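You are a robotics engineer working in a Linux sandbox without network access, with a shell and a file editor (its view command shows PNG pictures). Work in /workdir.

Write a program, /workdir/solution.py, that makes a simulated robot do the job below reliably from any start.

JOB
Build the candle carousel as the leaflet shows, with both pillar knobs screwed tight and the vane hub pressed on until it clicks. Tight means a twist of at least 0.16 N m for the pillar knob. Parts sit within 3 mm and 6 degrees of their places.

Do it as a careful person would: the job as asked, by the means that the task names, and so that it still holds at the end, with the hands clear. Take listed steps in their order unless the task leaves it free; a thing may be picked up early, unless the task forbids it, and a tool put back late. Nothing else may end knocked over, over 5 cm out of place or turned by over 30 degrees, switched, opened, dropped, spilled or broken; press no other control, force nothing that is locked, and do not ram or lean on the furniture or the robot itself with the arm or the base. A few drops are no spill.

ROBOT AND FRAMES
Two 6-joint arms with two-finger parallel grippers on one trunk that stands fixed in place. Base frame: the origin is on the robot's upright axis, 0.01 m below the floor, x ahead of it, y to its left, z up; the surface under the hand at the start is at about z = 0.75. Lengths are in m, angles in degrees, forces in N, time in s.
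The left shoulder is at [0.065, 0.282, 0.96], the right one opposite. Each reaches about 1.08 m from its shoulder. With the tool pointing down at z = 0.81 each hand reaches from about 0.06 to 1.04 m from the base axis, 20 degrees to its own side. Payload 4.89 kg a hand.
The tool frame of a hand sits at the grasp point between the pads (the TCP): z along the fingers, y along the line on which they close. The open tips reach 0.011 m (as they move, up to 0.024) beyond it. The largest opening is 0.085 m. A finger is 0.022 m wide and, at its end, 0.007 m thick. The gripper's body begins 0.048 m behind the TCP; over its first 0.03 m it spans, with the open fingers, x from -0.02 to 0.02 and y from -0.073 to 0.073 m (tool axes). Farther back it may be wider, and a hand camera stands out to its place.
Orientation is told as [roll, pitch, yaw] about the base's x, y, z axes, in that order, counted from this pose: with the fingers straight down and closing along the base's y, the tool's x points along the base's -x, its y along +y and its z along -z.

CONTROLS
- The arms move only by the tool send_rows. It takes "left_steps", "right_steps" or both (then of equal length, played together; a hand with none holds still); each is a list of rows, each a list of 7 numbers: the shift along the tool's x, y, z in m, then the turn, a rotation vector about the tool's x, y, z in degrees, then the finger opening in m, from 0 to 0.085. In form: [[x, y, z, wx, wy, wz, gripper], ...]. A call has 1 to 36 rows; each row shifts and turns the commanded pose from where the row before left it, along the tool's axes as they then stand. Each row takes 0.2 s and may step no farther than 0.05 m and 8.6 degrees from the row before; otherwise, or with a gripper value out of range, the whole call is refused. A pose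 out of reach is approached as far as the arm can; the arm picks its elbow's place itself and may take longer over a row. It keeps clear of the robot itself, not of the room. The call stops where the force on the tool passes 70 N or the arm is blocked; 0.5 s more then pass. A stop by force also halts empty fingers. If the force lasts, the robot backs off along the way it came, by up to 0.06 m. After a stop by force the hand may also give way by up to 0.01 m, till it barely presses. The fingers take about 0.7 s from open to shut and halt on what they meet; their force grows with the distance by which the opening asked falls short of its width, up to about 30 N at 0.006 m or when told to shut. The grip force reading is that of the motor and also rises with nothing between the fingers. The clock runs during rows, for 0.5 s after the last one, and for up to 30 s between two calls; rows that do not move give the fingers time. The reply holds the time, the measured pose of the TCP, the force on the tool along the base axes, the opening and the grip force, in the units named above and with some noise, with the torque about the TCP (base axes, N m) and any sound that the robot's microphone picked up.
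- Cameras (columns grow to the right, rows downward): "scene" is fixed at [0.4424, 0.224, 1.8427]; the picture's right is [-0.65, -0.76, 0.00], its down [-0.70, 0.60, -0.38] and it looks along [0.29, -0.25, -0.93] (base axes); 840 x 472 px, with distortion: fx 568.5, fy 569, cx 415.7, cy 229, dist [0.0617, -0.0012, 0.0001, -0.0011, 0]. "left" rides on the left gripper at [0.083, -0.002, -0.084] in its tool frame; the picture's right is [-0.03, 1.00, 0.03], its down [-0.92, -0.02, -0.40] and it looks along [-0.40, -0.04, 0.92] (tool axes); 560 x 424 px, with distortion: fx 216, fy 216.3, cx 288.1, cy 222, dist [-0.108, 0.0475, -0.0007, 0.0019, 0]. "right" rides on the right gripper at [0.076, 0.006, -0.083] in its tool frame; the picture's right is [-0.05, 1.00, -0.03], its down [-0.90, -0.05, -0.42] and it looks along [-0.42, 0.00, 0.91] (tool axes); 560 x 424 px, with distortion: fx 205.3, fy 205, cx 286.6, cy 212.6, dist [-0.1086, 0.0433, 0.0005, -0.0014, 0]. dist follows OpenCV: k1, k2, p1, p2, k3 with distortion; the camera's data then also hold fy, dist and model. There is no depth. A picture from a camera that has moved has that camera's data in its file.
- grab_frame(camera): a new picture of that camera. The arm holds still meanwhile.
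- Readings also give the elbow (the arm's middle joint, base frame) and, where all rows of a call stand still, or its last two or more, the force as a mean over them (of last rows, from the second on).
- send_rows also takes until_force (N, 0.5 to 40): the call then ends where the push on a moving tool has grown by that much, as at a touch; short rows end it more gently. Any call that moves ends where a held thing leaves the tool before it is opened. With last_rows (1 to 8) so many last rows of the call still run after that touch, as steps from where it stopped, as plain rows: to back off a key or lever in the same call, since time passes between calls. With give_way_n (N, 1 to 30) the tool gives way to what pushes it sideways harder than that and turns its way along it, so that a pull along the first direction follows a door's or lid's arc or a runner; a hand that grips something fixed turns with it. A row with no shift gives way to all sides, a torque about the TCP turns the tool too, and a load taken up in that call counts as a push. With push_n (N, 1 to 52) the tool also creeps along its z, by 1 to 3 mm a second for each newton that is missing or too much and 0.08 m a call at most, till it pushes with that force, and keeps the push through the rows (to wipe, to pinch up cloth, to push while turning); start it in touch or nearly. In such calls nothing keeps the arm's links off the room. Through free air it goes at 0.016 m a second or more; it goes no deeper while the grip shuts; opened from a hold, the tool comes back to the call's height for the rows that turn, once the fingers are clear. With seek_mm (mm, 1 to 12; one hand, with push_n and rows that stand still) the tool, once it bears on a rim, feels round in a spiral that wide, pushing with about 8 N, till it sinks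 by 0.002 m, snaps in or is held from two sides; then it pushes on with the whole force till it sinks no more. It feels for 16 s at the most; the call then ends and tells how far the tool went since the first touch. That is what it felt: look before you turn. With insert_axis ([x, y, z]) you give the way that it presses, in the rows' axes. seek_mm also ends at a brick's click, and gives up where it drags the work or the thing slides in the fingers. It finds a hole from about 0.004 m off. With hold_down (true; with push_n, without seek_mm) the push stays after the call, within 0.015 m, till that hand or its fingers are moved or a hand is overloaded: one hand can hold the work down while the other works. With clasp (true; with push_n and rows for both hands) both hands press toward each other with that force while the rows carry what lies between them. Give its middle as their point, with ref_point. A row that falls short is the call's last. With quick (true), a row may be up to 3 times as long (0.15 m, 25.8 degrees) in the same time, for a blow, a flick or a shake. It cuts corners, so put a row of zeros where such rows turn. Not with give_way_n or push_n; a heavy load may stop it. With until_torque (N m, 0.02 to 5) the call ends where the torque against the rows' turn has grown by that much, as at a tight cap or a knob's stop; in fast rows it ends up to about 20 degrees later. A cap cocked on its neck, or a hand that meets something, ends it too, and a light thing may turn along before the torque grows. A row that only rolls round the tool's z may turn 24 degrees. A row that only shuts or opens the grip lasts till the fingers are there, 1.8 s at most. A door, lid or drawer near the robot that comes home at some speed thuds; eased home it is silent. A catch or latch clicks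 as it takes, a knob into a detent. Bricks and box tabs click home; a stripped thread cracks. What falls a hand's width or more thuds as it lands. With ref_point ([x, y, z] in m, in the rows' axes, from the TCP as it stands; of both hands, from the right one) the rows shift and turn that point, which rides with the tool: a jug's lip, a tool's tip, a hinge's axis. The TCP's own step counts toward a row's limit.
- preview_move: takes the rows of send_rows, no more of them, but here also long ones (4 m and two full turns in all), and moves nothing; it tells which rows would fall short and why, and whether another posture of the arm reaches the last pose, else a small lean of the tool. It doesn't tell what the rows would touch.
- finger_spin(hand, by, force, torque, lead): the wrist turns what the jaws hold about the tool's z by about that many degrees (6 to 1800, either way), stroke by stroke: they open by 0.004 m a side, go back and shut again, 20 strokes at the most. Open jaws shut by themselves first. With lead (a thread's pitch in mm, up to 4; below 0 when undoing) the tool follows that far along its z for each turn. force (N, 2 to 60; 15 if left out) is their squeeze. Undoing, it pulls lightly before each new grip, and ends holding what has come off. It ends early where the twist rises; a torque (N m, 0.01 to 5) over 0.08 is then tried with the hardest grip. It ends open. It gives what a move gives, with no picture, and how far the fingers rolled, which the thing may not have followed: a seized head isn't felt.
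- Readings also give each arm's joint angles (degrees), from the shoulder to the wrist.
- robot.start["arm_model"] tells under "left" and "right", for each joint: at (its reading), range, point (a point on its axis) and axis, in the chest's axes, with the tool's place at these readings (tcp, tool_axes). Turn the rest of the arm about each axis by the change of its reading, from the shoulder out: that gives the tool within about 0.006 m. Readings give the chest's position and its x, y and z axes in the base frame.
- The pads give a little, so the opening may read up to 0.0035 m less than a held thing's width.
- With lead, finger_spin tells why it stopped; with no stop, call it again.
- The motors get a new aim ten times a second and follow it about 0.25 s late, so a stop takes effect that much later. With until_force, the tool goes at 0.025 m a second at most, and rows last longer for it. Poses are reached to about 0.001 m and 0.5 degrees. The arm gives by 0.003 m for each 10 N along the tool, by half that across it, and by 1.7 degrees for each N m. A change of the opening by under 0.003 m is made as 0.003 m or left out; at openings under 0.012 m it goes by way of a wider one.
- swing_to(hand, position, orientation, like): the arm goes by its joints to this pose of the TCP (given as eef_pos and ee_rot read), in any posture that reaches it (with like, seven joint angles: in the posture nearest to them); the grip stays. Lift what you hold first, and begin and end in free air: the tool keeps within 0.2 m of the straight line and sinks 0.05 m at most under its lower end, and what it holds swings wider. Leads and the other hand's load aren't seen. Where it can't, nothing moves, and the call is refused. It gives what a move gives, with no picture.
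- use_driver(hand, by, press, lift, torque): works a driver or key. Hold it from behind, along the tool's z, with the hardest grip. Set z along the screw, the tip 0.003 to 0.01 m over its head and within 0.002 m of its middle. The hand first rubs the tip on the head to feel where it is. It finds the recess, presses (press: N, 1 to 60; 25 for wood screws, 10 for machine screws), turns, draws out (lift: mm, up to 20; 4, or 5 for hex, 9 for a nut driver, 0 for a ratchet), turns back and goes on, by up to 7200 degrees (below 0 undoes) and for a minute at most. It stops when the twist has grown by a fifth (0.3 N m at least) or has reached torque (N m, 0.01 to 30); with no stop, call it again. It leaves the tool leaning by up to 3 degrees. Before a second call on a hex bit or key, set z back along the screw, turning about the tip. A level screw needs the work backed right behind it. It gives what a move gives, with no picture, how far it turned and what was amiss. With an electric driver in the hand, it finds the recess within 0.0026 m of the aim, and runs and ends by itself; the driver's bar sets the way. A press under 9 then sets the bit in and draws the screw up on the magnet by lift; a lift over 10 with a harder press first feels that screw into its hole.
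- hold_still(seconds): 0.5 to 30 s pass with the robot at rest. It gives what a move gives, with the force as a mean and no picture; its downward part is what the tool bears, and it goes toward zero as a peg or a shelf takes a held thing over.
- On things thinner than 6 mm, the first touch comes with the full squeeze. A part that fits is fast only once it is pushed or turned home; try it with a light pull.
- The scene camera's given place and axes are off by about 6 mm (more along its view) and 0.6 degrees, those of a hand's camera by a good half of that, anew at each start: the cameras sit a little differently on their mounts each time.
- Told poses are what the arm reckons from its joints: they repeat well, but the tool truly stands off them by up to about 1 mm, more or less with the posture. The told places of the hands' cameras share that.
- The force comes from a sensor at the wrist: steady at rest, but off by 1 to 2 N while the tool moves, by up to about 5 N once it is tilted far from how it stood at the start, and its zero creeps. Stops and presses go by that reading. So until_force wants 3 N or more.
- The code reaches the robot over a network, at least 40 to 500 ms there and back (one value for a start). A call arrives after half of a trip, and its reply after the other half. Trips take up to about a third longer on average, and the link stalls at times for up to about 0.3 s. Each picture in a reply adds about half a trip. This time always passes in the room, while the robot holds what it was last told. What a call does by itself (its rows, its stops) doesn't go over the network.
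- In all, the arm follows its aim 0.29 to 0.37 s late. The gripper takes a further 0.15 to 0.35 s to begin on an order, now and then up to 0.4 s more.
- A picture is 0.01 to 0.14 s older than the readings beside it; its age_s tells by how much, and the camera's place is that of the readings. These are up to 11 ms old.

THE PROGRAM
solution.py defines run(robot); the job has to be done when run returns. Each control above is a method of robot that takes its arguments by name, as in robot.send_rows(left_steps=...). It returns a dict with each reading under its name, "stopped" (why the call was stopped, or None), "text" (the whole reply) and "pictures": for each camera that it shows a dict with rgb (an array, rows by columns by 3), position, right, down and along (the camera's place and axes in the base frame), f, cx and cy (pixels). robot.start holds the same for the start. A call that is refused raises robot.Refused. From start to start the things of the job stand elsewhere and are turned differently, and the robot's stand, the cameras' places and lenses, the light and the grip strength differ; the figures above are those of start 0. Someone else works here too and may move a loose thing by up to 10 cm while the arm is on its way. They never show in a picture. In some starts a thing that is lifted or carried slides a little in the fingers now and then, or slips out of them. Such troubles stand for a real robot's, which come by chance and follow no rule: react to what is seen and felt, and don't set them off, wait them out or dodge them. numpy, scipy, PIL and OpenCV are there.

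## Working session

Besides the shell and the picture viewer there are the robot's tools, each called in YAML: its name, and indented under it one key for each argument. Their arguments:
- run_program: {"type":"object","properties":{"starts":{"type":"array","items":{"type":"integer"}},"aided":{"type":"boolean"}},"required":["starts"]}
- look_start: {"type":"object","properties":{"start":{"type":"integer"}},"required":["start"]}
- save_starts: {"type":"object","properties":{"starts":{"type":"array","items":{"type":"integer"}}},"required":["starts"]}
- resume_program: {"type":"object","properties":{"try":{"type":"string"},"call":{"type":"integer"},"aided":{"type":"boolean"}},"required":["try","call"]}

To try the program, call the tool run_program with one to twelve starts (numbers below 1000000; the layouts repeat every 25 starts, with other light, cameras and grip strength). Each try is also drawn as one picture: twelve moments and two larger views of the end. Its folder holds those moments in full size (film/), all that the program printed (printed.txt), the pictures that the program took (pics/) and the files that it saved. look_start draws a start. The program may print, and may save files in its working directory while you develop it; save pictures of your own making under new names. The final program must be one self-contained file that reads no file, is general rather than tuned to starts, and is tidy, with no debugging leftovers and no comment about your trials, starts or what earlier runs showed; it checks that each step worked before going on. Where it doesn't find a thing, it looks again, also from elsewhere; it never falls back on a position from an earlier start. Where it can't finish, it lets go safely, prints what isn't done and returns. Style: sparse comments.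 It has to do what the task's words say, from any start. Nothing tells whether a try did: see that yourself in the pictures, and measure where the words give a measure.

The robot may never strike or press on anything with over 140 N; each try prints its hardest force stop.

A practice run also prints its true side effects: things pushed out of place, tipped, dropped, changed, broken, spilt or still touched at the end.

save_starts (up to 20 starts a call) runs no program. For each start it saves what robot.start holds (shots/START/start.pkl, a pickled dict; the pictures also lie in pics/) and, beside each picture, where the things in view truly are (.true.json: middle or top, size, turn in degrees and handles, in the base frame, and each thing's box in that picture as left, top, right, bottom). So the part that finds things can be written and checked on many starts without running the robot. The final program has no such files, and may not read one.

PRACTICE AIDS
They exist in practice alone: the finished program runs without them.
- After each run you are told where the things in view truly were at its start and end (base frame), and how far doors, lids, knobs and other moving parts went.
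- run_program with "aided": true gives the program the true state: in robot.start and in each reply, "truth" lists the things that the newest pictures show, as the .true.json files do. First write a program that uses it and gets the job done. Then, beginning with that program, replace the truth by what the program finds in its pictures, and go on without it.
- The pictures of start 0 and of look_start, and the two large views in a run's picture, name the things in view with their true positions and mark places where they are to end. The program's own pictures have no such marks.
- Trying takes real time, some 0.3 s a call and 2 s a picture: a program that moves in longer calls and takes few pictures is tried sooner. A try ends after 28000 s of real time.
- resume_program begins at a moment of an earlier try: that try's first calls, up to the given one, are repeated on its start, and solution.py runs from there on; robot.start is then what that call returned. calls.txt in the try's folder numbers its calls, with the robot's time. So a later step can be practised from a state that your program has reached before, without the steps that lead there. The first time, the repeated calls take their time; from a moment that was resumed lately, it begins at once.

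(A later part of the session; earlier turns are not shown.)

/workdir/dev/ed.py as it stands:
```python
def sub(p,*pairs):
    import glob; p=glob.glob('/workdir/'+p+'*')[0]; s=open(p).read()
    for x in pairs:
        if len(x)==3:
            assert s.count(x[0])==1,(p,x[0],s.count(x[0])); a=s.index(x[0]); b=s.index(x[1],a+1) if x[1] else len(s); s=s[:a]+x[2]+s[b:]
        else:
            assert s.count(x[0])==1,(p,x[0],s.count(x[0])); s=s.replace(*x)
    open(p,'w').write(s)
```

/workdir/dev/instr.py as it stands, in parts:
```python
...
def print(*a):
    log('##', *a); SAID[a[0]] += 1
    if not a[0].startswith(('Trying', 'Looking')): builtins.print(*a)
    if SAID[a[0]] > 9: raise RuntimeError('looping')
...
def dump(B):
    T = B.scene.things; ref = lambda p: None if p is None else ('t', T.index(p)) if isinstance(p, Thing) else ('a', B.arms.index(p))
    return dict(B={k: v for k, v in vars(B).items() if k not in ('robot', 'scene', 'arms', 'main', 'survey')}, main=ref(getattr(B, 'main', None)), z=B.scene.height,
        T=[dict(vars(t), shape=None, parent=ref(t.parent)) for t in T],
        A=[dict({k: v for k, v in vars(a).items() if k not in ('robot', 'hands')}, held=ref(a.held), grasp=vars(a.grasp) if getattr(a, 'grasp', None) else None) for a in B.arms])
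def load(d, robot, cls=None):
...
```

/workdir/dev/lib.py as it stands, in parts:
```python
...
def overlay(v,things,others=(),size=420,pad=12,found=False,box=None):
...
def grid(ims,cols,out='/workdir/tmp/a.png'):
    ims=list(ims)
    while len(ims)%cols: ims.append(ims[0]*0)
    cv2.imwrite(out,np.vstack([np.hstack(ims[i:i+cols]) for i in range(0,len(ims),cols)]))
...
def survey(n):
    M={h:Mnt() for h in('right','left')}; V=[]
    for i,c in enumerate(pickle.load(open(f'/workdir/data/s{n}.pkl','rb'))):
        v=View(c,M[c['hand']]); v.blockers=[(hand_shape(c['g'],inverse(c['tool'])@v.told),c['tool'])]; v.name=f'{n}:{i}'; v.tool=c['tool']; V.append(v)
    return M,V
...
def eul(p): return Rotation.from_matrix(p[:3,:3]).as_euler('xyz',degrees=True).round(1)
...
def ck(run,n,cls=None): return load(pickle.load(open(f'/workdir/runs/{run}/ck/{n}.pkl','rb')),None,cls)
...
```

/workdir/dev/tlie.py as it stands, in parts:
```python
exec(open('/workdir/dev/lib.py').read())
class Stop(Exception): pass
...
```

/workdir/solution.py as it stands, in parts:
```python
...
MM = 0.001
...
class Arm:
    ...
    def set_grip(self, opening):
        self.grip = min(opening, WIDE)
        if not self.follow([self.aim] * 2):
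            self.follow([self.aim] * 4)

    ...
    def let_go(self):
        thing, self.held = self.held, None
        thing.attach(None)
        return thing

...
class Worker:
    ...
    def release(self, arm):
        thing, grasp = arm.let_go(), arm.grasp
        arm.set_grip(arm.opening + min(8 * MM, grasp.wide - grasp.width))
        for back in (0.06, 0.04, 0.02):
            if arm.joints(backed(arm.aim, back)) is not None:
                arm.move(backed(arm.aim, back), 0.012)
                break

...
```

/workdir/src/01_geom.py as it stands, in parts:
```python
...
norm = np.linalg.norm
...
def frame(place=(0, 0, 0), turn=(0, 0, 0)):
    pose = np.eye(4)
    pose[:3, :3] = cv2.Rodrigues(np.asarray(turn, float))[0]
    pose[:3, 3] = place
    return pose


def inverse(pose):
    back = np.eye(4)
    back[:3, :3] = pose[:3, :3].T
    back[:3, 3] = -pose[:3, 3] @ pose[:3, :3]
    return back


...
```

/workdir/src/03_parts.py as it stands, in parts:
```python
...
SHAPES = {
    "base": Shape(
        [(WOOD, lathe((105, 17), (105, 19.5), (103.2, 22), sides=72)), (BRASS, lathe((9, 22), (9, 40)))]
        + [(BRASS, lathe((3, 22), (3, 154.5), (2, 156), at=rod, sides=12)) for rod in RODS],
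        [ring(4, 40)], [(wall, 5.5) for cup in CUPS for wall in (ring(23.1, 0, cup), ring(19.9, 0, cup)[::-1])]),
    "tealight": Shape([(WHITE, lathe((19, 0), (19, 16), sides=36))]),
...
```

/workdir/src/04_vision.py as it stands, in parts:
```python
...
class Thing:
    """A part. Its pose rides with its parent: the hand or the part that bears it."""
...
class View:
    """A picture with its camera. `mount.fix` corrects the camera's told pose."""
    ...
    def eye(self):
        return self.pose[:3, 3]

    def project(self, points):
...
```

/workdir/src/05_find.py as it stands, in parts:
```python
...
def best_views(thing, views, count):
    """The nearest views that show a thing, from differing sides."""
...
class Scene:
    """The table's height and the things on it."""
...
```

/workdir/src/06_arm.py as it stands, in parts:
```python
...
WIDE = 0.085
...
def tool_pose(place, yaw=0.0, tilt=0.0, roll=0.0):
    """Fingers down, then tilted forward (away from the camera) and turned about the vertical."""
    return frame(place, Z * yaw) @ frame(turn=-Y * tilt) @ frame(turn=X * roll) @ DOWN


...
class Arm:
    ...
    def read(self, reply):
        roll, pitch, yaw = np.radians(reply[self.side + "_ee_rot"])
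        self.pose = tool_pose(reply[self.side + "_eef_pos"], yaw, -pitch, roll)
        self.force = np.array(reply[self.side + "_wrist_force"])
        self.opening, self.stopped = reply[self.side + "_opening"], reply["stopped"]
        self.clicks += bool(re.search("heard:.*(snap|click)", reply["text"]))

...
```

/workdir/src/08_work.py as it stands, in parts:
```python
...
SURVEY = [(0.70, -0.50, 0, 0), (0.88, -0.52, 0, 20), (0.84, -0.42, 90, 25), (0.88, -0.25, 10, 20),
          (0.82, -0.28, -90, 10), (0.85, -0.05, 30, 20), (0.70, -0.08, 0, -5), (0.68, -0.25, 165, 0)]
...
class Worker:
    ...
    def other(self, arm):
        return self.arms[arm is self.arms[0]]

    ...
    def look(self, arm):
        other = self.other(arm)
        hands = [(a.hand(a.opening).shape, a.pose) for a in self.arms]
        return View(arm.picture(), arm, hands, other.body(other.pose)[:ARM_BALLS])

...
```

View /workdir/runs/049_start146/film.png

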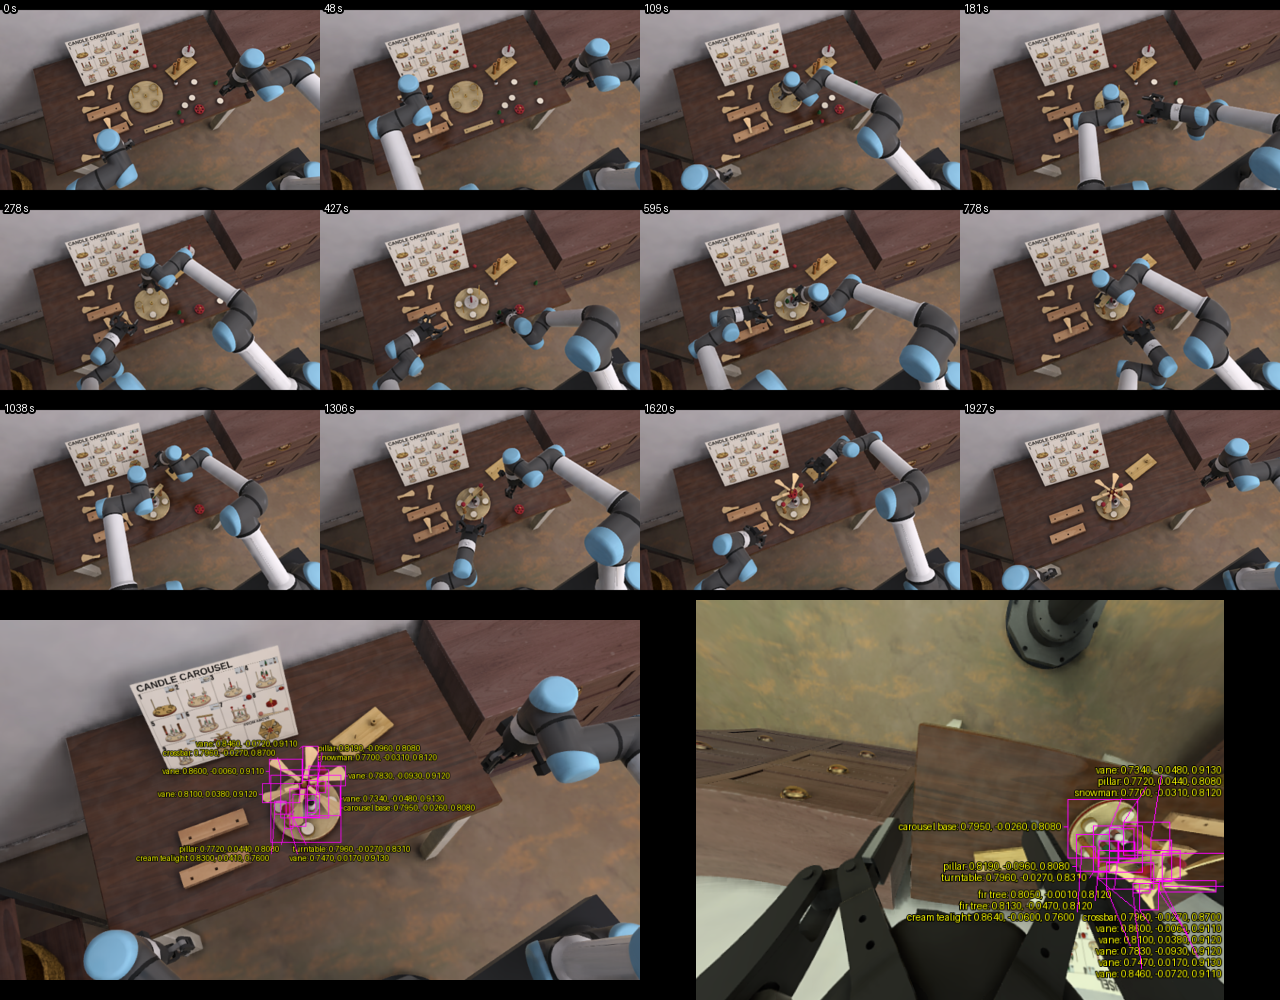

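```bash
cd /workdir && cat src/01_geom.py src/02_shapes.py src/04_vision.py; ls; ls tmp | head -40
```

```text
"""Builds the candle carousel with two arms.

The parts are found by fitting their shapes to edges in the hand cameras'
pictures. Each is measured again in the fingers, set in place by touch, and
checked by sight before the next step of the leaflet begins.
"""
import collections
import contextlib
import functools
import heapq
import itertools
import math
import random
import re

import cv2
import numpy as np
from scipy.spatial import ConvexHull, cKDTree
from scipy.spatial.distance import cdist
from scipy.spatial.transform import Rotation

cv2.setNumThreads(1)

MM = 0.001
DEG = math.pi / 180
X, Y, Z = np.eye(3)
norm = np.linalg.norm


class Trouble(Exception):
    """A step did not work."""


class Unfinished(Exception):
    """The job can't be finished."""


# ---------------------------------------------------------------- geometry

def frame(place=(0, 0, 0), turn=(0, 0, 0)):
    pose = np.eye(4)
    pose[:3, :3] = cv2.Rodrigues(np.asarray(turn, float))[0]
    pose[:3, 3] = place
    return pose


def inverse(pose):
    back = np.eye(4)
    back[:3, :3] = pose[:3, :3].T
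    back[:3, 3] = -pose[:3, 3] @ pose[:3, :3]
    return back


def apply(pose, points):
    return np.asarray(points, float) @ pose[:3, :3].T + pose[:3, 3]


def shifted(pose, by):
    moved = pose.copy()
    moved[:3, 3] += by
    return moved


def turned(pose, turn, about):
    return frame(about, turn) @ frame(-np.asarray(about)) @ pose


def turn_of(pose):
    return Rotation.from_matrix(pose[:3, :3]).as_rotvec()


def unit(v):
    return v / (norm(v, axis=-1, keepdims=True) + 1e-12)


def swing(a, b):
    """The shortest turn that takes direction a to direction b."""
    axis = np.cross(a, b)
    return unit(axis) * math.atan2(norm(axis), a @ b)


def heading(v):
    return math.atan2(v[1], v[0])


def polar(radius, angle, z=0.0):
    return np.array([radius * math.cos(angle), radius * math.sin(angle), z])


def wrap(angle, period=2 * math.pi):
    return (angle + period / 2) % period - period / 2


def lean(pose):
    return math.acos(np.clip(pose[2, 2], -1, 1))


def spread(a, b, spacing):
    count = max(1, round(norm(b - a) / spacing))
    return a + np.outer((np.arange(count) + 0.5) / count, b - a)


# ------------------------------------------------------------------ shapes
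# Shapes are written in millimetres.

def ring(radius, z, at=(0, 0, 0), sides=24):
    return np.array([polar(radius, 2 * math.pi * k / sides, z) for k in range(sides)]) + at


def lathe(*profile, at=(0, 0, 0), sides=24):
    return np.vstack([ring(r, z, at, sides) for r, z in profile])


def block(xs, ys, zs):
    return np.array(list(itertools.product(xs, ys, zs)), float)


def square(half, at, angle=0.0):
    return apply(frame(at, Z * (angle + 45 * DEG)), ring(half * math.sqrt(2), 0, sides=4))


def thin(points, spacing):
    return np.unique(np.floor(points / spacing), axis=0, return_index=True)[1]


class Shape:
    """Convex pieces, each with a colour; the outlines of holes in their tops; and low walls on them."""

    def __init__(self, pieces, holes=(), walls=(), spacing=1.5 * MM):
        self.pieces, self.painted, edges, skin = [], [], [], []
        dice = np.random.default_rng(0)
        for colour, corners in pieces:
            hull = ConvexHull(corners * MM)
            points, normals = hull.points, hull.equations[:, :3]
            middle = (points.min(0) + points.max(0)) / 2
            planes = np.unique(hull.equations.round(6), axis=0)
            self.pieces.append((planes, middle, norm(points - middle, axis=1).max()))
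            self.painted.append((colour, points))
            for i, k in itertools.product(range(len(normals)), range(3)):
                j = hull.neighbors[i, k]
                if i < j and normals[i] @ normals[j] < 0.9999:
                    a, b = points[np.delete(hull.simplices[i], k)]
                    sharp = normals[i] @ normals[j] < 0.5
                    edges += [[*p, *unit(b - a), *normals[i], *normals[j], sharp]
                              for p in spread(a, b, spacing)]
            triangles = points[hull.simplices]
            areas = norm(np.cross(triangles[:, 1] - triangles[:, 0], triangles[:, 2] - triangles[:, 0]), axis=1)
            chosen = dice.choice(len(areas), round(hull.area / spacing ** 2), p=areas / areas.sum())
            dots = (triangles[chosen] * dice.dirichlet((1, 1, 1), len(chosen))[..., None]).sum(1)
            skin.append(np.column_stack([dots, normals[chosen], np.full(len(chosen), colour)]))
        for outline in holes:
            for a, b in zip(outline * MM, np.roll(outline, 1, 0) * MM):
                edges += [[*p, *unit(b - a), *Z, *Z, 1] for p in spread(a, b, spacing * 0.7)]
        for outline, height in walls:
            for a, b in zip(outline * MM, np.roll(outline, -1, 0) * MM):
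                face = np.cross(unit(b - a), Z)
                edges += [[*p + Z * z, *unit(b - a), *shown, *shown, 1]
                          for p in spread(a, b, spacing) for z, shown in ((0, face), (height * MM, -face))]
        edges = np.array(edges)
        seams = cKDTree(edges[:, :3]).query(edges[:, :3], 2)[0][:, 1] < 1e-7
        edges = edges[~seams]
        self.points, self.tangents = edges[:, 0:3], edges[:, 3:6]
        self.faces, self.sharp = (edges[:, 6:9], edges[:, 9:12]), edges[:, 12] > 0
        self.middle = (self.points.min(0) + self.points.max(0)) / 2
        self.radius = norm(self.points - self.middle, axis=1).max()
        skin = dice.permutation(np.vstack(skin))
        skin = skin[thin(skin[:, :3], 3 * MM)]
        skin = dice.permutation(skin[~self.contains(skin[:, :3] + 0.2 * MM * skin[:, 3:6])])
        self.skin, self.normals, self.colours = skin[:, :3], skin[:, 3:6], skin[:, 6].astype(int)
        cloud = np.vstack([self.points[self.sharp], self.skin])
        self.cloud = cloud[thin(cloud, min(8 * MM, 3 * MM + self.radius / 40))]

    def contains(self, points, margin=0.0):
        inside = np.zeros(len(points), bool)
        for planes, middle, radius in self.pieces:
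            near = np.flatnonzero(norm(points - middle, axis=1) < radius + margin)
            inside[near] |= (points[near] @ planes[:, :3].T + planes[:, 3] < margin).all(1)
        return inside

    def lit(self, pose):
        """Indices of coloured skin points, mostly of those that face the light above."""
        upward = self.normals @ pose[2, :3] + 0.05 > (np.arange(len(self.skin)) * 0.618034) % 1
        chosen = np.flatnonzero(upward & (self.colours <= BROWN))[:400]
        return chosen[~self.hides(pose[2, :3] * 50, self.skin[chosen] + 2 * MM * self.normals[chosen], 0)]

    def outline(self, eye, spacing):
        """Indices of the edge points that show from the eye."""
        view = eye - self.points
        a, b = ((face * view).sum(1) > 0 for face in self.faces)
        chosen = np.flatnonzero((a != b) | (a & self.sharp))
        if spacing > 1.5 * MM:
            chosen = chosen[(chosen * 0.618034) % 1 < 1.5 * MM / spacing]
        return chosen[~self.hides(eye, self.points[chosen], -0.15 * MM)]

    def hides(self, eye, points, margin):
        hidden = np.zeros(len(points), bool)
        rays = unit(points - eye)
        for planes, middle, radius in self.pieces:
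            to = middle - eye
            near = np.flatnonzero(~hidden & (to @ to - (rays @ to) ** 2 < (radius + 2 * margin) ** 2))
            if len(near):
                start = planes[:, :3] @ eye + planes[:, 3] - margin
                end = points[near] @ planes[:, :3].T + planes[:, 3] - margin
                cut = start / (start - end + 1e-15)
                enters = np.where(start > 0, np.where(end < 0, cut, 2), 0).max(1)
                leaves = np.where((start <= 0) & (end > 0), cut, 1).min(1)
                hidden[near] = enters < leaves
        return hidden
# ------------------------------------------------------------------ vision

class Thing:
    """A part. Its pose rides with its parent: the hand or the part that bears it."""

    def __init__(self, kind, pose):
        self.kind, self.shape = kind, SHAPES[kind]
        self.parent, self.local = None, pose
        self.rating, self.strayed = 0.0, np.zeros(3)
        self.lost = self.rejected = False
        self.alarms = self.fumbles = 0
        self.sunk = {"turntable": 30, "pillar": 32, "base": 5, "rack": 2}.get(kind, 18) * MM

    @property
    def pose(self):
        return self.parent.pose @ self.local if self.parent else self.local

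    @pose.setter
    def pose(self, pose):
        self.local = inverse(self.parent.pose) @ pose if self.parent else pose

    def attach(self, parent):
        pose = self.pose
        self.parent = parent
        self.pose = pose

    def rides(self, other):
        return isinstance(self.parent, Thing) and (self.parent is other or self.parent.rides(other))

    @property
    def place(self):
        return self.pose[:3, 3]

    @property
    def middle(self):
        return apply(self.pose, self.shape.middle)


class View:
    """A picture with its camera. `mount.fix` corrects the camera's told pose."""

    MIX = np.float32([[0.30, 0.55, 0.15], [0.9, -0.9, 0.0], [0.3, 0.3, -0.6]])

    def __init__(self, picture, mount, blockers=(), balls=np.zeros((0, 4))):
        self.rgb, self.mount, self.blockers, self.balls = picture["rgb"], mount, list(blockers), balls
        self.told = frame(picture["position"])
        self.told[:3, :3] = np.column_stack([picture[k] for k in ("right", "down", "along")])
        self.focal = np.array([picture["f"], picture.get("fy", picture["f"])])
        self.centre = np.array([picture["cx"], picture["cy"]])
        self.dist = np.array(picture.get("dist", np.zeros(5)), float)
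        self.size = np.array(self.rgb.shape[1::-1])
        self.image = cv2.GaussianBlur(np.float32(self.rgb) @ self.MIX.T, (0, 0), 0.5)

    @property
    def pose(self):
        return self.told @ self.mount.fix

    @property
    def eye(self):
        return self.pose[:3, 3]

    def project(self, points):
        q = apply(inverse(self.pose), points)
        depth = np.maximum(q[..., 2], np.hypot(q[..., 0], q[..., 1]) / 4 + 1e-9)
        x, y = q[..., 0] / depth, q[..., 1] / depth
        k1, k2, p1, p2, k3 = self.dist
        rr = np.minimum(x * x + y * y, 5.0)
        scale = 1 + rr * (k1 + rr * (k2 + rr * k3))
        return np.stack([x * scale + 2 * p1 * x * y + p2 * (rr + 2 * x * x),
                         y * scale + 2 * p2 * x * y + p1 * (rr + 2 * y * y)], -1) * self.focal + self.centre

    def rays(self, pixels):
        flat = (np.reshape(pixels, (-1, 1, 2)) - self.centre) / self.focal
        flat = cv2.undistortPointsIter(flat, np.eye(3), self.dist, None, None, (3, 30, 1e-7))[:, 0]
        return unit(np.column_stack([flat, np.ones(len(flat))]) @ self.pose[:3, :3].T)

    def at_height(self, pixels, z):
        rays = self.rays(pixels)
        return self.eye + rays * ((z - self.eye[2]) / np.minimum(rays[:, 2:], -1e-3))

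    def contains(self, pixels, border=6):
        return ((pixels > border) & (pixels < self.size - border)).all(-1)

    def unblocked(self, points, others=()):
        solids = self.blockers + [(t.shape, t.pose) for t in others]
        return self.contains(self.project(points)) & in_sight(self.eye, points, solids, self.balls)

    def open_field(self):
        grid = np.stack(np.meshgrid(*(np.arange(3.5, n, 8) for n in self.size)), -1)
        free = self.unblocked(self.eye + 0.3 * self.rays(grid)).reshape(grid.shape[:2])
        return cv2.resize(cv2.erode(np.float32(free), None), tuple(self.size))

    def colours(self, pixels=None):
        """How much these pixels, or all, look like wood, white, red, green and brown."""
        rgb = cv2.blur(self.rgb, (3, 3)) if pixels is None else sample(self.rgb, pixels[None])
        r, g, b = cv2.split((np.float32(rgb) + 2) / np.float32(self.mount.white))
        table = np.float32(self.mount.table / self.mount.white)
        red, yellow = np.log(r / g), np.log(g / b)
        light = ramp(g, table[1] + 0.08, table[1] + 0.20)
        return cv2.merge([
            light * np.maximum(ramp(red + yellow, 0.16, 0.28), 0.8 * np.float32(rgb[..., 0] > 248))
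            * ramp(red, 0.40, 0.30),
            light * ramp(red + yellow, 0.30, 0.18),
            ramp(red, 0.55, 0.78) * ramp(r, 0.2, 0.3),
            ramp(red, -0.1, -0.3) * ramp(yellow, 0.0, 0.18),
            ramp(red, 0.22, 0.32) * ramp(red, 0.78, 0.62) * ramp(yellow, 0.1, 0.22) * ramp(r / table[0], 1.0, 1.4)])


def in_sight(eye, points, solids, balls):
    rays, to = unit(points - eye), balls[:, :3] - eye
    along = np.clip(rays @ to.T, 0, norm(points - eye, axis=-1, keepdims=True))
    free = ((to * to).sum(1) - 2 * along * (rays @ to.T) + along ** 2 > balls[:, 3] ** 2).all(-1)
    for shape, pose in solids:
        to = apply(pose, shape.middle) - eye
        near = free & (to @ to - (rays @ to) ** 2 < (shape.radius + 3 * MM) ** 2)
        if near.any():
            back = inverse(pose)
            free[near] = ~shape.hides(apply(back, eye), apply(back, points[near]), 1.2 * MM)
    return free


def ramp(values, zero, one):
    return np.minimum(np.maximum((values - float(zero)) / float(one - zero), 0), 1)


def sample(image, pixels):
    return cv2.remap(image, np.float32(pixels), None, cv2.INTER_LINEAR, borderMode=cv2.BORDER_REPLICATE)


class Outline:
    """The edge points of a thing that one view should show, and the edges found near them."""

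    def __init__(self, thing, view, others):
        self.thing, self.view = thing, view
        eye = apply(inverse(thing.pose), view.eye)
        chosen = thing.shape.outline(eye, 1.5 * norm(eye - thing.shape.middle) / view.focal[0])
        others = [t for t in others if t is not thing]
        chosen = chosen[view.unblocked(apply(thing.pose, thing.shape.points[chosen]), others)]
        self.points, self.tangents = thing.shape.points[chosen], thing.shape.tangents[chosen]

    def pixels(self):
        return self.view.project(apply(self.thing.pose, self.points))

    def search(self, reach):
        pixels = self.pixels()
        along = unit(self.view.project(apply(self.thing.pose, self.points + 0.1 * MM * self.tangents)) - pixels)
        self.normals = along[:, ::-1] * (1, -1)
        steps = np.arange(-reach - 1, reach + 1.01, 0.5)
        line = pixels[:, None] + steps[:, None] * self.normals[:, None]
        colours = sum(sample(self.view.image, line + side * along[:, None]) for side in (-0.7, 0.7)) / 2
        slope = norm(colours[:, 2:] - colours[:, :-2], axis=2)
        before, here, after, steps = slope[:, :-2], slope[:, 1:-1], slope[:, 2:], steps[2:-2]
        peaks = np.where((here >= before) & (here > after), here, 0)
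        best = np.arange(len(pixels)), (peaks * np.exp(-(steps / reach) ** 2)).argmax(1)
        bend = np.minimum(before[best] - 2 * here[best] + after[best], -1e-6)
        offset = steps[best[1]] + np.clip(0.25 * (before[best] - after[best]) / bend, -0.25, 0.25)
        self.found = pixels + offset[:, None] * self.normals
        self.strength = np.clip((peaks[best] - 2.0) / 8.0, 0, 1)
        self.contrast = (colours[:, 3:-1, 0] - colours[:, 1:-3, 0])[best] / 60

    def misses(self):
        return ((self.pixels() - self.found) * self.normals).sum(1)


def solve(pairs, update, sigmas, others=(), reaches=(6, 4, 3, 2, 2), focus=None):
    """Fits the numbers that `update` applies, near zero by `sigmas`, to the edges of (thing, view) pairs."""
    sigmas = np.asarray(sigmas, float)
    x = np.zeros(len(sigmas))
    update(x)
    for reach in reaches:
        outlines = [o for o in (Outline(t, v, others) for t, v in pairs) if len(o.points) > 3]
        if not outlines:
            break
        for outline in outlines:
            outline.search(reach)

        def misses(at):
            update(at * sigmas)
            return np.concatenate([o.misses() for o in outlines])

        miss = misses(x)
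        slopes = np.column_stack([(misses(x + 0.01 * e) - miss) / 0.01 for e in np.eye(len(x))])
        strength = np.concatenate([o.strength for o in outlines])
        if focus is not None:
            points = np.vstack([apply(o.thing.pose, o.points) for o in outlines])
            strength = strength * 2 / (1 + (cdist(points, focus).min(1) / 0.05) ** 2)
        # Bright things look larger than they are, by an amount of each camera's own.
        glare = [np.concatenate([0.4 * o.contrast * (o.view.mount is mount) for o in outlines])
                 for mount in {o.view.mount for o in outlines}]
        slopes, known = np.column_stack([slopes, *glare]), np.pad(x, (0, len(glare)))
        step = np.zeros(len(known))
        for scale in (1.0, 0.5, 0.3, 0.2, 0.2):
            weighted = slopes.T * (strength / (1 + ((miss + slopes @ step) / (scale * reach)) ** 2))
            step = -np.linalg.solve(weighted @ slopes + np.eye(len(known)), weighted @ miss + known)
        x += step[:len(x)]
        update(x * sigmas)
    return x * sigmas


def refine(thing, views, sigmas, others=(), axes=None, **options):
    """Moves a thing onto its edges: by three shifts along `axes` and three turns about them."""
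    axes = frame(thing.middle) if axes is None else axes
    local = inverse(axes) @ thing.pose
    free = np.flatnonzero(sigmas)

    def update(x):
        change = np.zeros(6)
        change[free] = x
        thing.pose = axes @ frame(change[:3], change[3:]) @ local

    solve([(thing, v) for v in views], update, np.array(sigmas)[free], others, **options)
    return agreement(thing, views, others)


def agreement(thing, views, others=()):
    """The share of a thing's visible outline that lies on edges."""
    scores = []
    for view in views:
        outline = Outline(thing, view, others)
        if len(outline.points) > 3:
            slack = 0.7 + 0.3 * MM * view.focal[0] / norm(view.eye - thing.middle)
            outline.search(2)
            scores += list(outline.strength * np.exp(-(outline.misses() / slack) ** 2))
    return sum(scores) / (len(scores) + 5)


bak
data
dev
pics
runs
shots
solution.py
src
start0
tmp
a.png
b.png
e.py
lie_lm.txt
lie_n.txt
o0.png
o1
o1.png
o2.png
```

```bash
cd /workdir && cat > dev/lint.py <<'EOF'
import ast,re,collections,glob
s=''.join(open(f).read() for f in sorted(glob.glob('/workdir/src/*.py')))
t=ast.parse(s); words=collections.Counter(re.findall(r'\w+',s))
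for n in ast.walk(t):
    if isinstance(n,(ast.FunctionDef,ast.ClassDef)) and words[n.name]<2: print('unused def',n.name)
    if isinstance(n,ast.Name) and isinstance(n.ctx,ast.Store) and words[n.id]<2: print('unused name',n.id)
    if isinstance(n,ast.Attribute) and isinstance(n.ctx,ast.Store) and words[n.attr]<2: print('unused attr',n.attr)
    if isinstance(n,ast.FunctionDef):
        st={x.id for x in ast.walk(n) if isinstance(x,ast.Name) and isinstance(x.ctx,ast.Store)}|{a.arg for a in n.args.args}
        ld={x.id for x in ast.walk(n) if isinstance(x,ast.Name) and isinstance(x.ctx,ast.Load)}
        if st-ld-{'_','self'}: print('unused local',n.name,st-ld-{'_','self'})
L=s.split('\n')
for i,l in enumerate(L):
    if len(l)>120: print('long',i+1)
    if l.startswith(('# ---','def ','class ')) and (L[i-1] or L[i-2]) and not L[i-1].startswith('@') and not L[i-2].startswith('#'): print('spacing',i+1,l)
    if l!=l.rstrip(): print('trail',i+1)
    if i>2 and not(l or L[i-1] or L[i-2]): print('3 blanks',i+1)
print(len(L),'lines')
EOF
python3 dev/lint.py
```

```text
unused def run
unused def at_height
unused local release {'thing'}
spacing 305 # ------------------------------------------------------------------ vision
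3 blanks 532
3 blanks 533
2153 lines
```

```bash
cd /workdir && cat > /tmp/e.py <<'EOF'
import sys,glob; sys.path.insert(0,'/workdir/dev')
from ed import sub
sub('src/04',('    def at_height','    def contains',''))
sub('src/08',('''        thing, grasp = arm.let_go(), arm.grasp
        arm.set_grip(arm.opening + min(8 * MM, grasp.wide - grasp.width))''','''        arm.let_go()
        arm.set_grip(arm.opening + min(8 * MM, arm.grasp.wide - arm.grasp.width))'''))
for k,f in enumerate(sorted(glob.glob('/workdir/src/*.py'))):
    s=open(f).read().strip('\n')+'\n'; open(f,'w').write('\n\n'*(k>0)+s)
EOF
python3 /tmp/e.py; python3 dev/lint.py; cat src/*.py > solution.py; python3 -c "import solution"; rm -rf __pycache__; cp solution.py bak/solution_v1.py
```

```text
unused def run
2149 lines
```

run_program:
  starts: [202,207,209,210,211,218]

```text
start 202: the program ran to its end; ended at 1493 s after 774 calls; force stops 0; side effects: none; picture: runs/050_start202/film.png
truly, at the start (base frame, m): carousel base middle [0.891, -0.052, 0.81], turned -64.0 degrees; turntable middle [1.068, -0.398, 0.811], turned 69.0 degrees; snowman middle [0.901, -0.377, 0.762], turned -177.0 degrees; fir tree middle [0.899, -0.26, 0.762], turned 158.0 degrees; fir tree middle [0.753, -0.357, 0.762], turned -54.0 degrees; pillar middle [1.011, -0.233, 0.8], turned -152.0 degrees; pillar middle [1.019, -0.294, 0.8], turned -46.0 degrees; crossbar middle [0.72, -0.004, 0.738], turned -62.0 degrees; vane middle [0.763, 0.38, 0.738], turned -79.0 degrees; vane middle [0.811, 0.231, 0.738], turned 105.0 degrees; vane middle [0.853, 0.409, 0.738], turned 39.0 degrees; vane middle [0.907, 0.269, 0.754], turned 17.0 degrees; vane middle [0.928, 0.2, 0.754], turned 16.0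 degrees; vane middle [0.948, 0.131, 0.754], turned 17.0 degrees; cream tealight middle [0.693, -0.547, 0.74], turned -98.0 degrees; cream tealight middle [0.767, -0.455, 0.74], turned 19.0 degrees
truly, at the end (base frame, m): carousel base middle [0.802, 0.003, 0.81], turned -64.0 degrees; turntable middle [0.802, 0.003, 0.833], turned 29.0 degrees; snowman middle [0.775, 0.003, 0.814], turned -162.0 degrees; fir tree middle [0.815, 0.026, 0.814], turned 36.0 degrees; fir tree middle [0.815, -0.021, 0.814], turned 66.0 degrees; pillar middle [0.769, 0.069, 0.81], turned -141.0 degrees; pillar middle [0.835, -0.064, 0.81], turned 39.0 degrees; crossbar middle [0.801, 0.003, 0.872], turned -64.0 degrees; vane middle [0.743, -0.028, 0.914], turned -153.0 degrees; vane middle [0.746, 0.039, 0.914], turned 147.0 degrees; vane middle [0.805, 0.069, 0.914], turned 87.0 degrees; vane middle [0.798, -0.064, 0.914], turned -93.0 degrees; vane middle [0.861, 0.033, 0.914], turned 27.0 degrees; vane middle [0.858, -0.033, 0.914], turned -33.0 degrees; cream tealight middle [0.827, 0.074, 0.762], turned -132.0 degrees; cream tealight middle [0.778, -0.069, 0.762], turned 90.0 degrees
Trying again: the left arm did not arrive.
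The carousel is built.

start 207: the program ran to its end; ended at 1660 s after 789 calls; force stops 0; side effects: none; picture: runs/050_start207/film.png
truly, at the start (base frame, m): carousel base middle [0.857, -0.326, 0.82], turned 174.0 degrees; turntable middle [0.857, -0.644, 0.821], turned -27.0 degrees; snowman middle [0.577, -0.419, 0.772], turned -158.0 degrees; fir tree middle [0.639, -0.378, 0.772], turned -12.0 degrees; fir tree middle [0.671, -0.672, 0.772], turned 17.0 degrees; pillar middle [0.763, -0.464, 0.81], turned 59.0 degrees; pillar middle [0.761, -0.504, 0.81], turned -7.0 degrees; crossbar middle [0.605, -0.207, 0.748], turned 104.0 degrees; vane middle [0.805, 0.158, 0.748], turned 179.0 degrees; vane middle [0.701, -0.255, 0.748], turned -95.0 degrees; vane middle [0.756, 0.037, 0.748], turned 71.0 degrees; vane middle [1.016, 0.026, 0.748], turned -104.0 degrees; vane middle [0.855, -0.172, 0.748], turned 148.0 degrees; vane middle [0.953, -0.118, 0.748], turned -29.0 degrees; cream tealight middle [0.571, -0.496, 0.75], turned 166.0 degrees; cream tealight middle [0.576, -0.334, 0.75], turned -106.0 degrees
truly, at the end (base frame, m): carousel base middle [0.851, -0.321, 0.82], turned 172.0 degrees; turntable middle [0.851, -0.321, 0.843], turned -135.0 degrees; snowman middle [0.844, -0.347, 0.824], turned -68.0 degrees; fir tree middle [0.832, -0.302, 0.824], turned -57.0 degrees; fir tree middle [0.877, -0.314, 0.824], turned 166.0 degrees; pillar middle [0.778, -0.311, 0.82], turned 136.0 degrees; pillar middle [0.925, -0.33, 0.82], turned 91.0 degrees; crossbar middle [0.852, -0.321, 0.882], turned 172.0 degrees; vane middle [0.797, -0.36, 0.924], turned -144.0 degrees; vane middle [0.912, -0.348, 0.924], turned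 -24.0 degrees; vane middle [0.844, -0.255, 0.924], turned 96.0 degrees; vane middle [0.858, -0.387, 0.924], turned -84.0 degrees; vane middle [0.79, -0.294, 0.923], turned 156.0 degrees; vane middle [0.905, -0.281, 0.924], turned 36.0 degrees; cream tealight middle [0.898, -0.381, 0.772], turned -142.0 degrees; cream tealight middle [0.806, -0.261, 0.772], turned -79.0 degrees
Trying again: the left arm did not arrive.
The carousel is built.

start 209: the program ran to its end; ended at 1855 s after 830 calls; force stops 0; side effects: none; picture: runs/050_start209/film.png
truly, at the start (base frame, m): carousel base middle [0.816, -0.031, 0.812], turned -106.0 degrees; turntable middle [1.02, -0.319, 0.813], turned -20.0 degrees; snowman middle [0.599, -0.262, 0.764], turned 114.0 degrees; fir tree middle [0.844, -0.279, 0.764], turned 146.0 degrees; fir tree middle [0.619, -0.425, 0.764], turned 37.0 degrees; pillar middle [0.924, -0.237, 0.802], turned 50.0 degrees; pillar middle [0.903, -0.277, 0.802], turned 77.0 degrees; crossbar middle [0.67, -0.158, 0.74], turned 84.0 degrees; vane middle [0.688, 0.301, 0.756], turned 4.0 degrees; vane middle [0.599, 0.128, 0.741], turned -96.0 degrees; vane middle [0.726, 0.191, 0.741], turned 69.0 degrees; vane middle [0.891, 0.392, 0.741], turned -48.0 degrees; vane middle [0.632, 0.356, 0.741], turned 172.0 degrees; vane middle [0.722, 0.423, 0.741], turned 77.0 degrees; cream tealight middle [0.634, -0.351, 0.742], turned -90.0 degrees; cream tealight middle [0.683, -0.481, 0.742], turned 163.0 degrees
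truly, at the end (base frame, m): carousel base middle [0.798, 0.01, 0.812], turned -53.0 degrees; turntable middle [0.798, 0.01, 0.835], turned 169.0 degrees; snowman middle [0.773, 0.001, 0.816], turned 131.0 degrees; fir tree middle [0.803, 0.036, 0.816], turned 27.0 degrees; fir tree middle [0.819, -0.007, 0.816], turned -167.0 degrees; pillar middle [0.843, -0.049, 0.812], turned 132.0 degrees; pillar middle [0.754, 0.07, 0.812], turned 70.0 degrees; crossbar middle [0.798, 0.01, 0.874], turned 126.0 degrees; vane middle [0.859, -0.017, 0.916], turned -23.0 degrees; vane middle [0.745, -0.031, 0.915], turned -143.0 degrees; vane middle [0.851, 0.049, 0.917], turned 37.0 degrees; vane middle [0.737, 0.035, 0.916], turned 157.0 degrees; vane middle [0.79, 0.075, 0.917], turned 97.0 degrees; vane middle [0.806, -0.057, 0.915], turned -83.0 degrees; cream tealight middle [0.81, 0.085, 0.764], turned -10.0 degrees; cream tealight middle [0.873, 0.0, 0.764], turned -145.0 degrees
Trying again: something has been moved.
Looking for the tealight.
The carousel is built.

start 210: the program ran to its end; ended at 1695 s after 799 calls; force stops 0; side effects: none; picture: runs/050_start210/film.png
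truly, at the start (base frame, m): carousel base middle [0.866, -0.24, 0.822], turned -101.0 degrees; turntable middle [0.804, -0.565, 0.835], turned 37.0 degrees; snowman middle [0.753, -0.463, 0.774], turned -63.0 degrees; fir tree middle [0.715, -0.573, 0.774], turned 142.0 degrees; fir tree middle [0.804, -0.068, 0.774], turned 158.0 degrees; pillar middle [0.845, -0.426, 0.812], turned 135.0 degrees; pillar middle [0.845, -0.489, 0.812], turned -28.0 degrees; crossbar middle [0.693, -0.179, 0.75], turned 86.0 degrees; vane middle [0.822, 0.118, 0.75], turned -121.0 degrees; vane middle [0.764, 0.23, 0.75], turned -127.0 degrees; vane middle [0.764, -0.01, 0.766], turned -9.0 degrees; vane middle [1.035, 0.133, 0.75], turned -98.0 degrees; vane middle [0.934, 0.0, 0.766], turned 17.0 degrees; vane middle [0.955, -0.069, 0.766], turned 17.0 degrees; cream tealight middle [0.64, -0.196, 0.752], turned 173.0 degrees; cream tealight middle [0.691, -0.365, 0.752], turned -175.0 degrees
truly, at the end (base frame, m): carousel base middle [0.865, -0.241, 0.822], turned -100.0 degrees; turntable middle [0.866, -0.241, 0.845], turned -61.0 degrees; snowman middle [0.842, -0.254, 0.826], turned -20.0 degrees; fir tree middle [0.889, -0.255, 0.825], turned -57.0 degrees; fir tree middle [0.866, -0.214, 0.826], turned -25.0 degrees; pillar middle [0.877, -0.168, 0.822], turned 149.0 degrees; pillar middle [0.852, -0.314, 0.822], turned -2.0 degrees; crossbar middle [0.865, -0.241, 0.884], turned 80.0 degrees; vane middle [0.868, -0.308, 0.925], turned -89.0 degrees; vane middle [0.809, -0.276, 0.926], turned -149.0 degrees; vane middle [0.808, -0.209, 0.927], turned 151.0 degrees; vane middle [0.866, -0.175, 0.926], turned 91.0 degrees; vane middle [0.924, -0.208, 0.925],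 turned 31.0 degrees; vane middle [0.925, -0.274, 0.925], turned -29.0 degrees; cream tealight middle [0.909, -0.303, 0.774], turned 133.0 degrees; cream tealight middle [0.803, -0.284, 0.774], turned -154.0 degrees
Looking for the vane.
The carousel is built.

start 211: the program ran to its end; ended at 259 s after 110 calls; force stops 0; side effects: none; picture: runs/050_start211/film.png
truly, at the start (base frame, m): carousel base middle [0.762, -0.055, 0.811], turned -96.0 degrees; turntable middle [0.927, -0.517, 0.812], turned -154.0 degrees; snowman middle [0.592, -0.498, 0.763], turned 117.0 degrees; fir tree middle [0.889, -0.241, 0.763], turned -12.0 degrees; fir tree middle [0.633, -0.534, 0.763], turned -112.0 degrees; pillar middle [0.877, -0.293, 0.801], turned -178.0 degrees; pillar middle [0.882, -0.342, 0.801], turned 21.0 degrees; crossbar middle [0.628, -0.095, 0.739], turned 98.0 degrees; vane middle [0.596, 0.254, 0.737], turned -60.0 degrees; vane middle [0.607, 0.08, 0.74], turned -106.0 degrees; vane middle [0.755, 0.187, 0.74], turned -91.0 degrees; vane middle [0.974, 0.203, 0.74], turned -98.0 degrees; vane middle [0.725, 0.354, 0.74], turned 178.0 degrees; vane middle [0.944, 0.027, 0.74], turned 89.0 degrees; cream tealight middle [0.809, -0.229, 0.741], turned 46.0 degrees; cream tealight middle [0.742, -0.259, 0.741], turned -48.0 degrees
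truly, at the end (base frame, m): carousel base middle [0.762, -0.055, 0.811], turned -96.0 degrees; turntable middle [0.927, -0.517, 0.812], turned -154.0 degrees; snowman middle [0.592, -0.498, 0.763], turned 117.0 degrees; fir tree middle [0.889, -0.241, 0.763], turned -12.0 degrees; fir tree middle [0.633, -0.534, 0.763], turned -112.0 degrees; pillar middle [0.877, -0.293, 0.801], turned -178.0 degrees; pillar middle [0.882, -0.342, 0.801], turned 21.0 degrees; crossbar middle [0.628, -0.095, 0.739], turned 98.0 degrees; vane middle [0.596, 0.254, 0.737], turned -60.0 degrees; vane middle [0.607, 0.08, 0.74], turned -106.0 degrees; vane middle [0.755, 0.187, 0.74], turned -91.0 degrees; vane middle [0.974, 0.203, 0.74], turned -98.0 degrees; vane middle [0.725, 0.354, 0.74], turned 178.0 degrees; vane middle [0.944, 0.027, 0.74], turned 89.0 degrees; cream tealight middle [0.809, -0.229, 0.741], turned 46.0 degrees; cream tealight middle [0.742, -0.259, 0.741], turned -48.0 degrees
Stopped, as not found: vane. Not done: tealight, turntable, tree, snowman, pillar, crossbar, knob, hub, vane.

start 218: the program ran to its end; ended at 1938 s after 1003 calls; force stops 0; side effects: none; picture: runs/050_start218/film.png
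truly, at the start (base frame, m): carousel base middle [0.944, 0.186, 0.822], turned -170.0 degrees; turntable middle [1.107, -0.132, 0.823], turned 122.0 degrees; snowman middle [0.798, -0.192, 0.774], turned -23.0 degrees; fir tree middle [0.778, -0.074, 0.774], turned 136.0 degrees; fir tree middle [0.848, -0.235, 0.774], turned -160.0 degrees; pillar middle [1.051, 0.0, 0.812], turned -126.0 degrees; pillar middle [1.061, -0.053, 0.812], turned 171.0 degrees; crossbar middle [0.674, 0.037, 0.75], turned -81.0 degrees; vane middle [0.742, 0.587, 0.751], turned 44.0 degrees; vane middle [0.634, 0.487, 0.751], turned -143.0 degrees; vane middle [0.74, 0.208, 0.751], turned -34.0 degrees; vane middle [0.782, 0.48, 0.766], turned 8.0 degrees; vane middle [0.971, 0.413, 0.751], turned -69.0 degrees; vane middle [0.802, 0.337, 0.766], turned 8.0 degrees; cream tealight middle [0.829, 0.08, 0.752], turned -42.0 degrees; cream tealight middle [0.756, -0.157, 0.752], turned -144.0 degrees
truly, at the end (base frame, m): carousel base middle [0.753, 0.074, 0.822], turned 137.0 degrees; turntable middle [0.752, 0.075, 0.845], turned 80.0 degrees; snowman middle [0.735, 0.055, 0.826], turned 27.0 degrees; fir tree middle [0.779, 0.071, 0.826], turned -112.0 degrees; fir tree middle [0.743, 0.101, 0.826], turned 161.0 degrees; pillar middle [0.698, 0.125, 0.822], turned -111.0 degrees; pillar middle [0.806, 0.024, 0.822], turned -157.0 degrees; crossbar middle [0.752, 0.075, 0.884], turned 137.0 degrees; vane middle [0.808, 0.113, 0.926], turned 33.0 degrees; vane middle [0.696, 0.04, 0.926], turned -147.0 degrees; vane middle [0.811, 0.046, 0.927], turned -27.0 degrees; vane middle [0.748, 0.143, 0.926], turned 93.0 degrees; vane middle [0.693, 0.107, 0.926], turned 153.0 degrees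; vane middle [0.756, 0.01, 0.927], turned -87.0 degrees; cream tealight middle [0.751, 0.15, 0.774], turned 19.0 degrees; cream tealight middle [0.828, 0.077, 0.774], turned -137.0 degrees
Trying again: the vane was not gripped properly.
Looking for the vane.
Trying again: the vane was not gripped properly.
Looking for the vane.
Trying again: the vane was not gripped properly.
Looking for the vane.
Trying again: the vane was not gripped properly.
Looking for the vane.
Trying again: the vane was not gripped properly.
Looking for the vane.
The carousel is built.
```

```bash
cd /workdir && ls runs/050_start211 runs/050_start211/pics | head -20; cat runs/050_start211/pics/$(ls runs/050_start211/pics | grep json | sed -n 5p) | head -c 700; echo; head -8 runs/050_start211/calls.txt | cut -c1-250; ls dev
```

```text
runs/050_start211:
calls.txt
film
film.png
pics
printed.txt
solution.py

runs/050_start211/pics:
000_left.json
000_left.png
000_right.json
000_right.png
000_scene.json
000_scene.png
001_right.json
001_right.png
002_left.json
002_left.png
007_right.json
{"position": [0.4755, 0.0746, 1.1325], "right": [-0.0377, 0.9993, -0.0001], "down": [0.8908, 0.0337, 0.4532], "along": [0.4529, 0.0169, -0.8914], "f": 194.6, "cx": 283.9, "cy": 202.6, "fy": 194.3, "dist": [-0.0776, 0.0312, 0.0006, 0.0004, 0], "model": "radial", "age_s": 0.028}
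1 0.1 s grab_frame
2 0.2 s grab_frame
3 1.6 s send_rows
4 4.6 s send_rows
5 6.3 s send_rows
6 6.5 s grab_frame
7 8.3 s send_rows
8 8.4 s grab_frame
base0.py
base1.py
base2.py
cal0.py
cam.py
d9.py
dims.py
ed.py
exp.py
fitblade.py
fix0.pkl
instr.py
lg.sh
lib.py
lint.py
mk.sh
moved.py
odd.sh
ortho.py
ov.py
pics.py
q.py
rect.py
sheet.py
t1.py
t118.py
t2.py
t3.py
t4.py
t5.py
t6.py
t7.py
t8.py
tb.py
tb1.py
tbk.py
tdbg.py
tfing.py
tfing2.py
tflip.py
tinsp.py
tk.py
tlie.py
tplan.py
tr.py
trest.py
tslide.py
tsurvey.py
tv1.py
vroll.py
x1.py
x2.py
x3.py
x4.py
x5.py
x6.py
```

```bash
cd /workdir && cat >> dev/lib.py <<'EOF'
def from_pics(run,upto=999):
    """Survey views of a clean run; tool poses are the survey's goals."""
    fs=sorted(f for f in glob.glob(f'/workdir/runs/{run}/pics/*.json') if 2<int(f.split('/')[-1].split('_')[0])<=upto)
    B=ck('049_start146',sorted(int(f[:-4]) for f in os.listdir('/workdir/runs/049_start146/ck') if f[0].isdigit())[0]); V=[]; seen=set()
    B.scene=Scene()
    for a in B.arms: a.fix=np.eye(4); a.pose=a.aim=a.rest; a.opening=WIDE
    for f in fs:
        pic=json.load(open(f)); pic['rgb']=cv2.imread(f[:-4]+'png')[:,:,::-1].copy(); a=B.arms['left' in f]
        told=View(pic,a).told
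        if a not in seen:
            seen.add(a); x,y,yaw,tilt=SURVEY[0]; a.bracket=inverse(tool_pose(np.array([x,y,1.0])*a.mirror))@told; a.hands={}
        a.pose=told@inverse(a.bracket); B.other(a).pose=B.other(a).rest
        a.picture=lambda:pic; v=B.look(a); v.name=f.split('/')[-1][:-5]; v.raw=dict(pic,n=v.name); V.append(v)
    return B,V
EOF
cat > /tmp/t.py <<'EOF'
exec(open('/workdir/dev/lib.py').read())
B,V=from_pics('050_start211'); print(len(V))
S=B.scene; S.survey(V[:16]); print(S.height)
for t in S.things: print(t.kind,(t.middle*1e3).round(),eul(t.pose),round(t.rating,2)) if t.kind in('vane','rack') else 0
pickle.dump(dump(B),open('/workdir/tmp/b211.pkl','wb'))
t=Thing('vane',frame((.596,.254,.737))@frame(-SHAPES['vane'].middle))
ims=[]
for v in best_views(t,V,6):
    c=v.project(np.array([[.596,.254,.737]]))[0]; ims.append(overlay(v,[x for x in S.things if norm(x.middle-t.middle)<.15],S.things,box=(*(c-60),*(c+60))))
grid(ims,3)
EOF
python3 /tmp/t.py
```

```text
Traceback (most recent call last):
  File "/tmp/t.py", line 1, in <module>
    exec(open('/workdir/dev/lib.py').read())
    ~~~~^^^^^^^^^^^^^^^^^^^^^^^^^^^^^^^^^^^^
  File "<string>", line 27, in <module>
ModuleNotFoundError: No module named 'ortho'
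```

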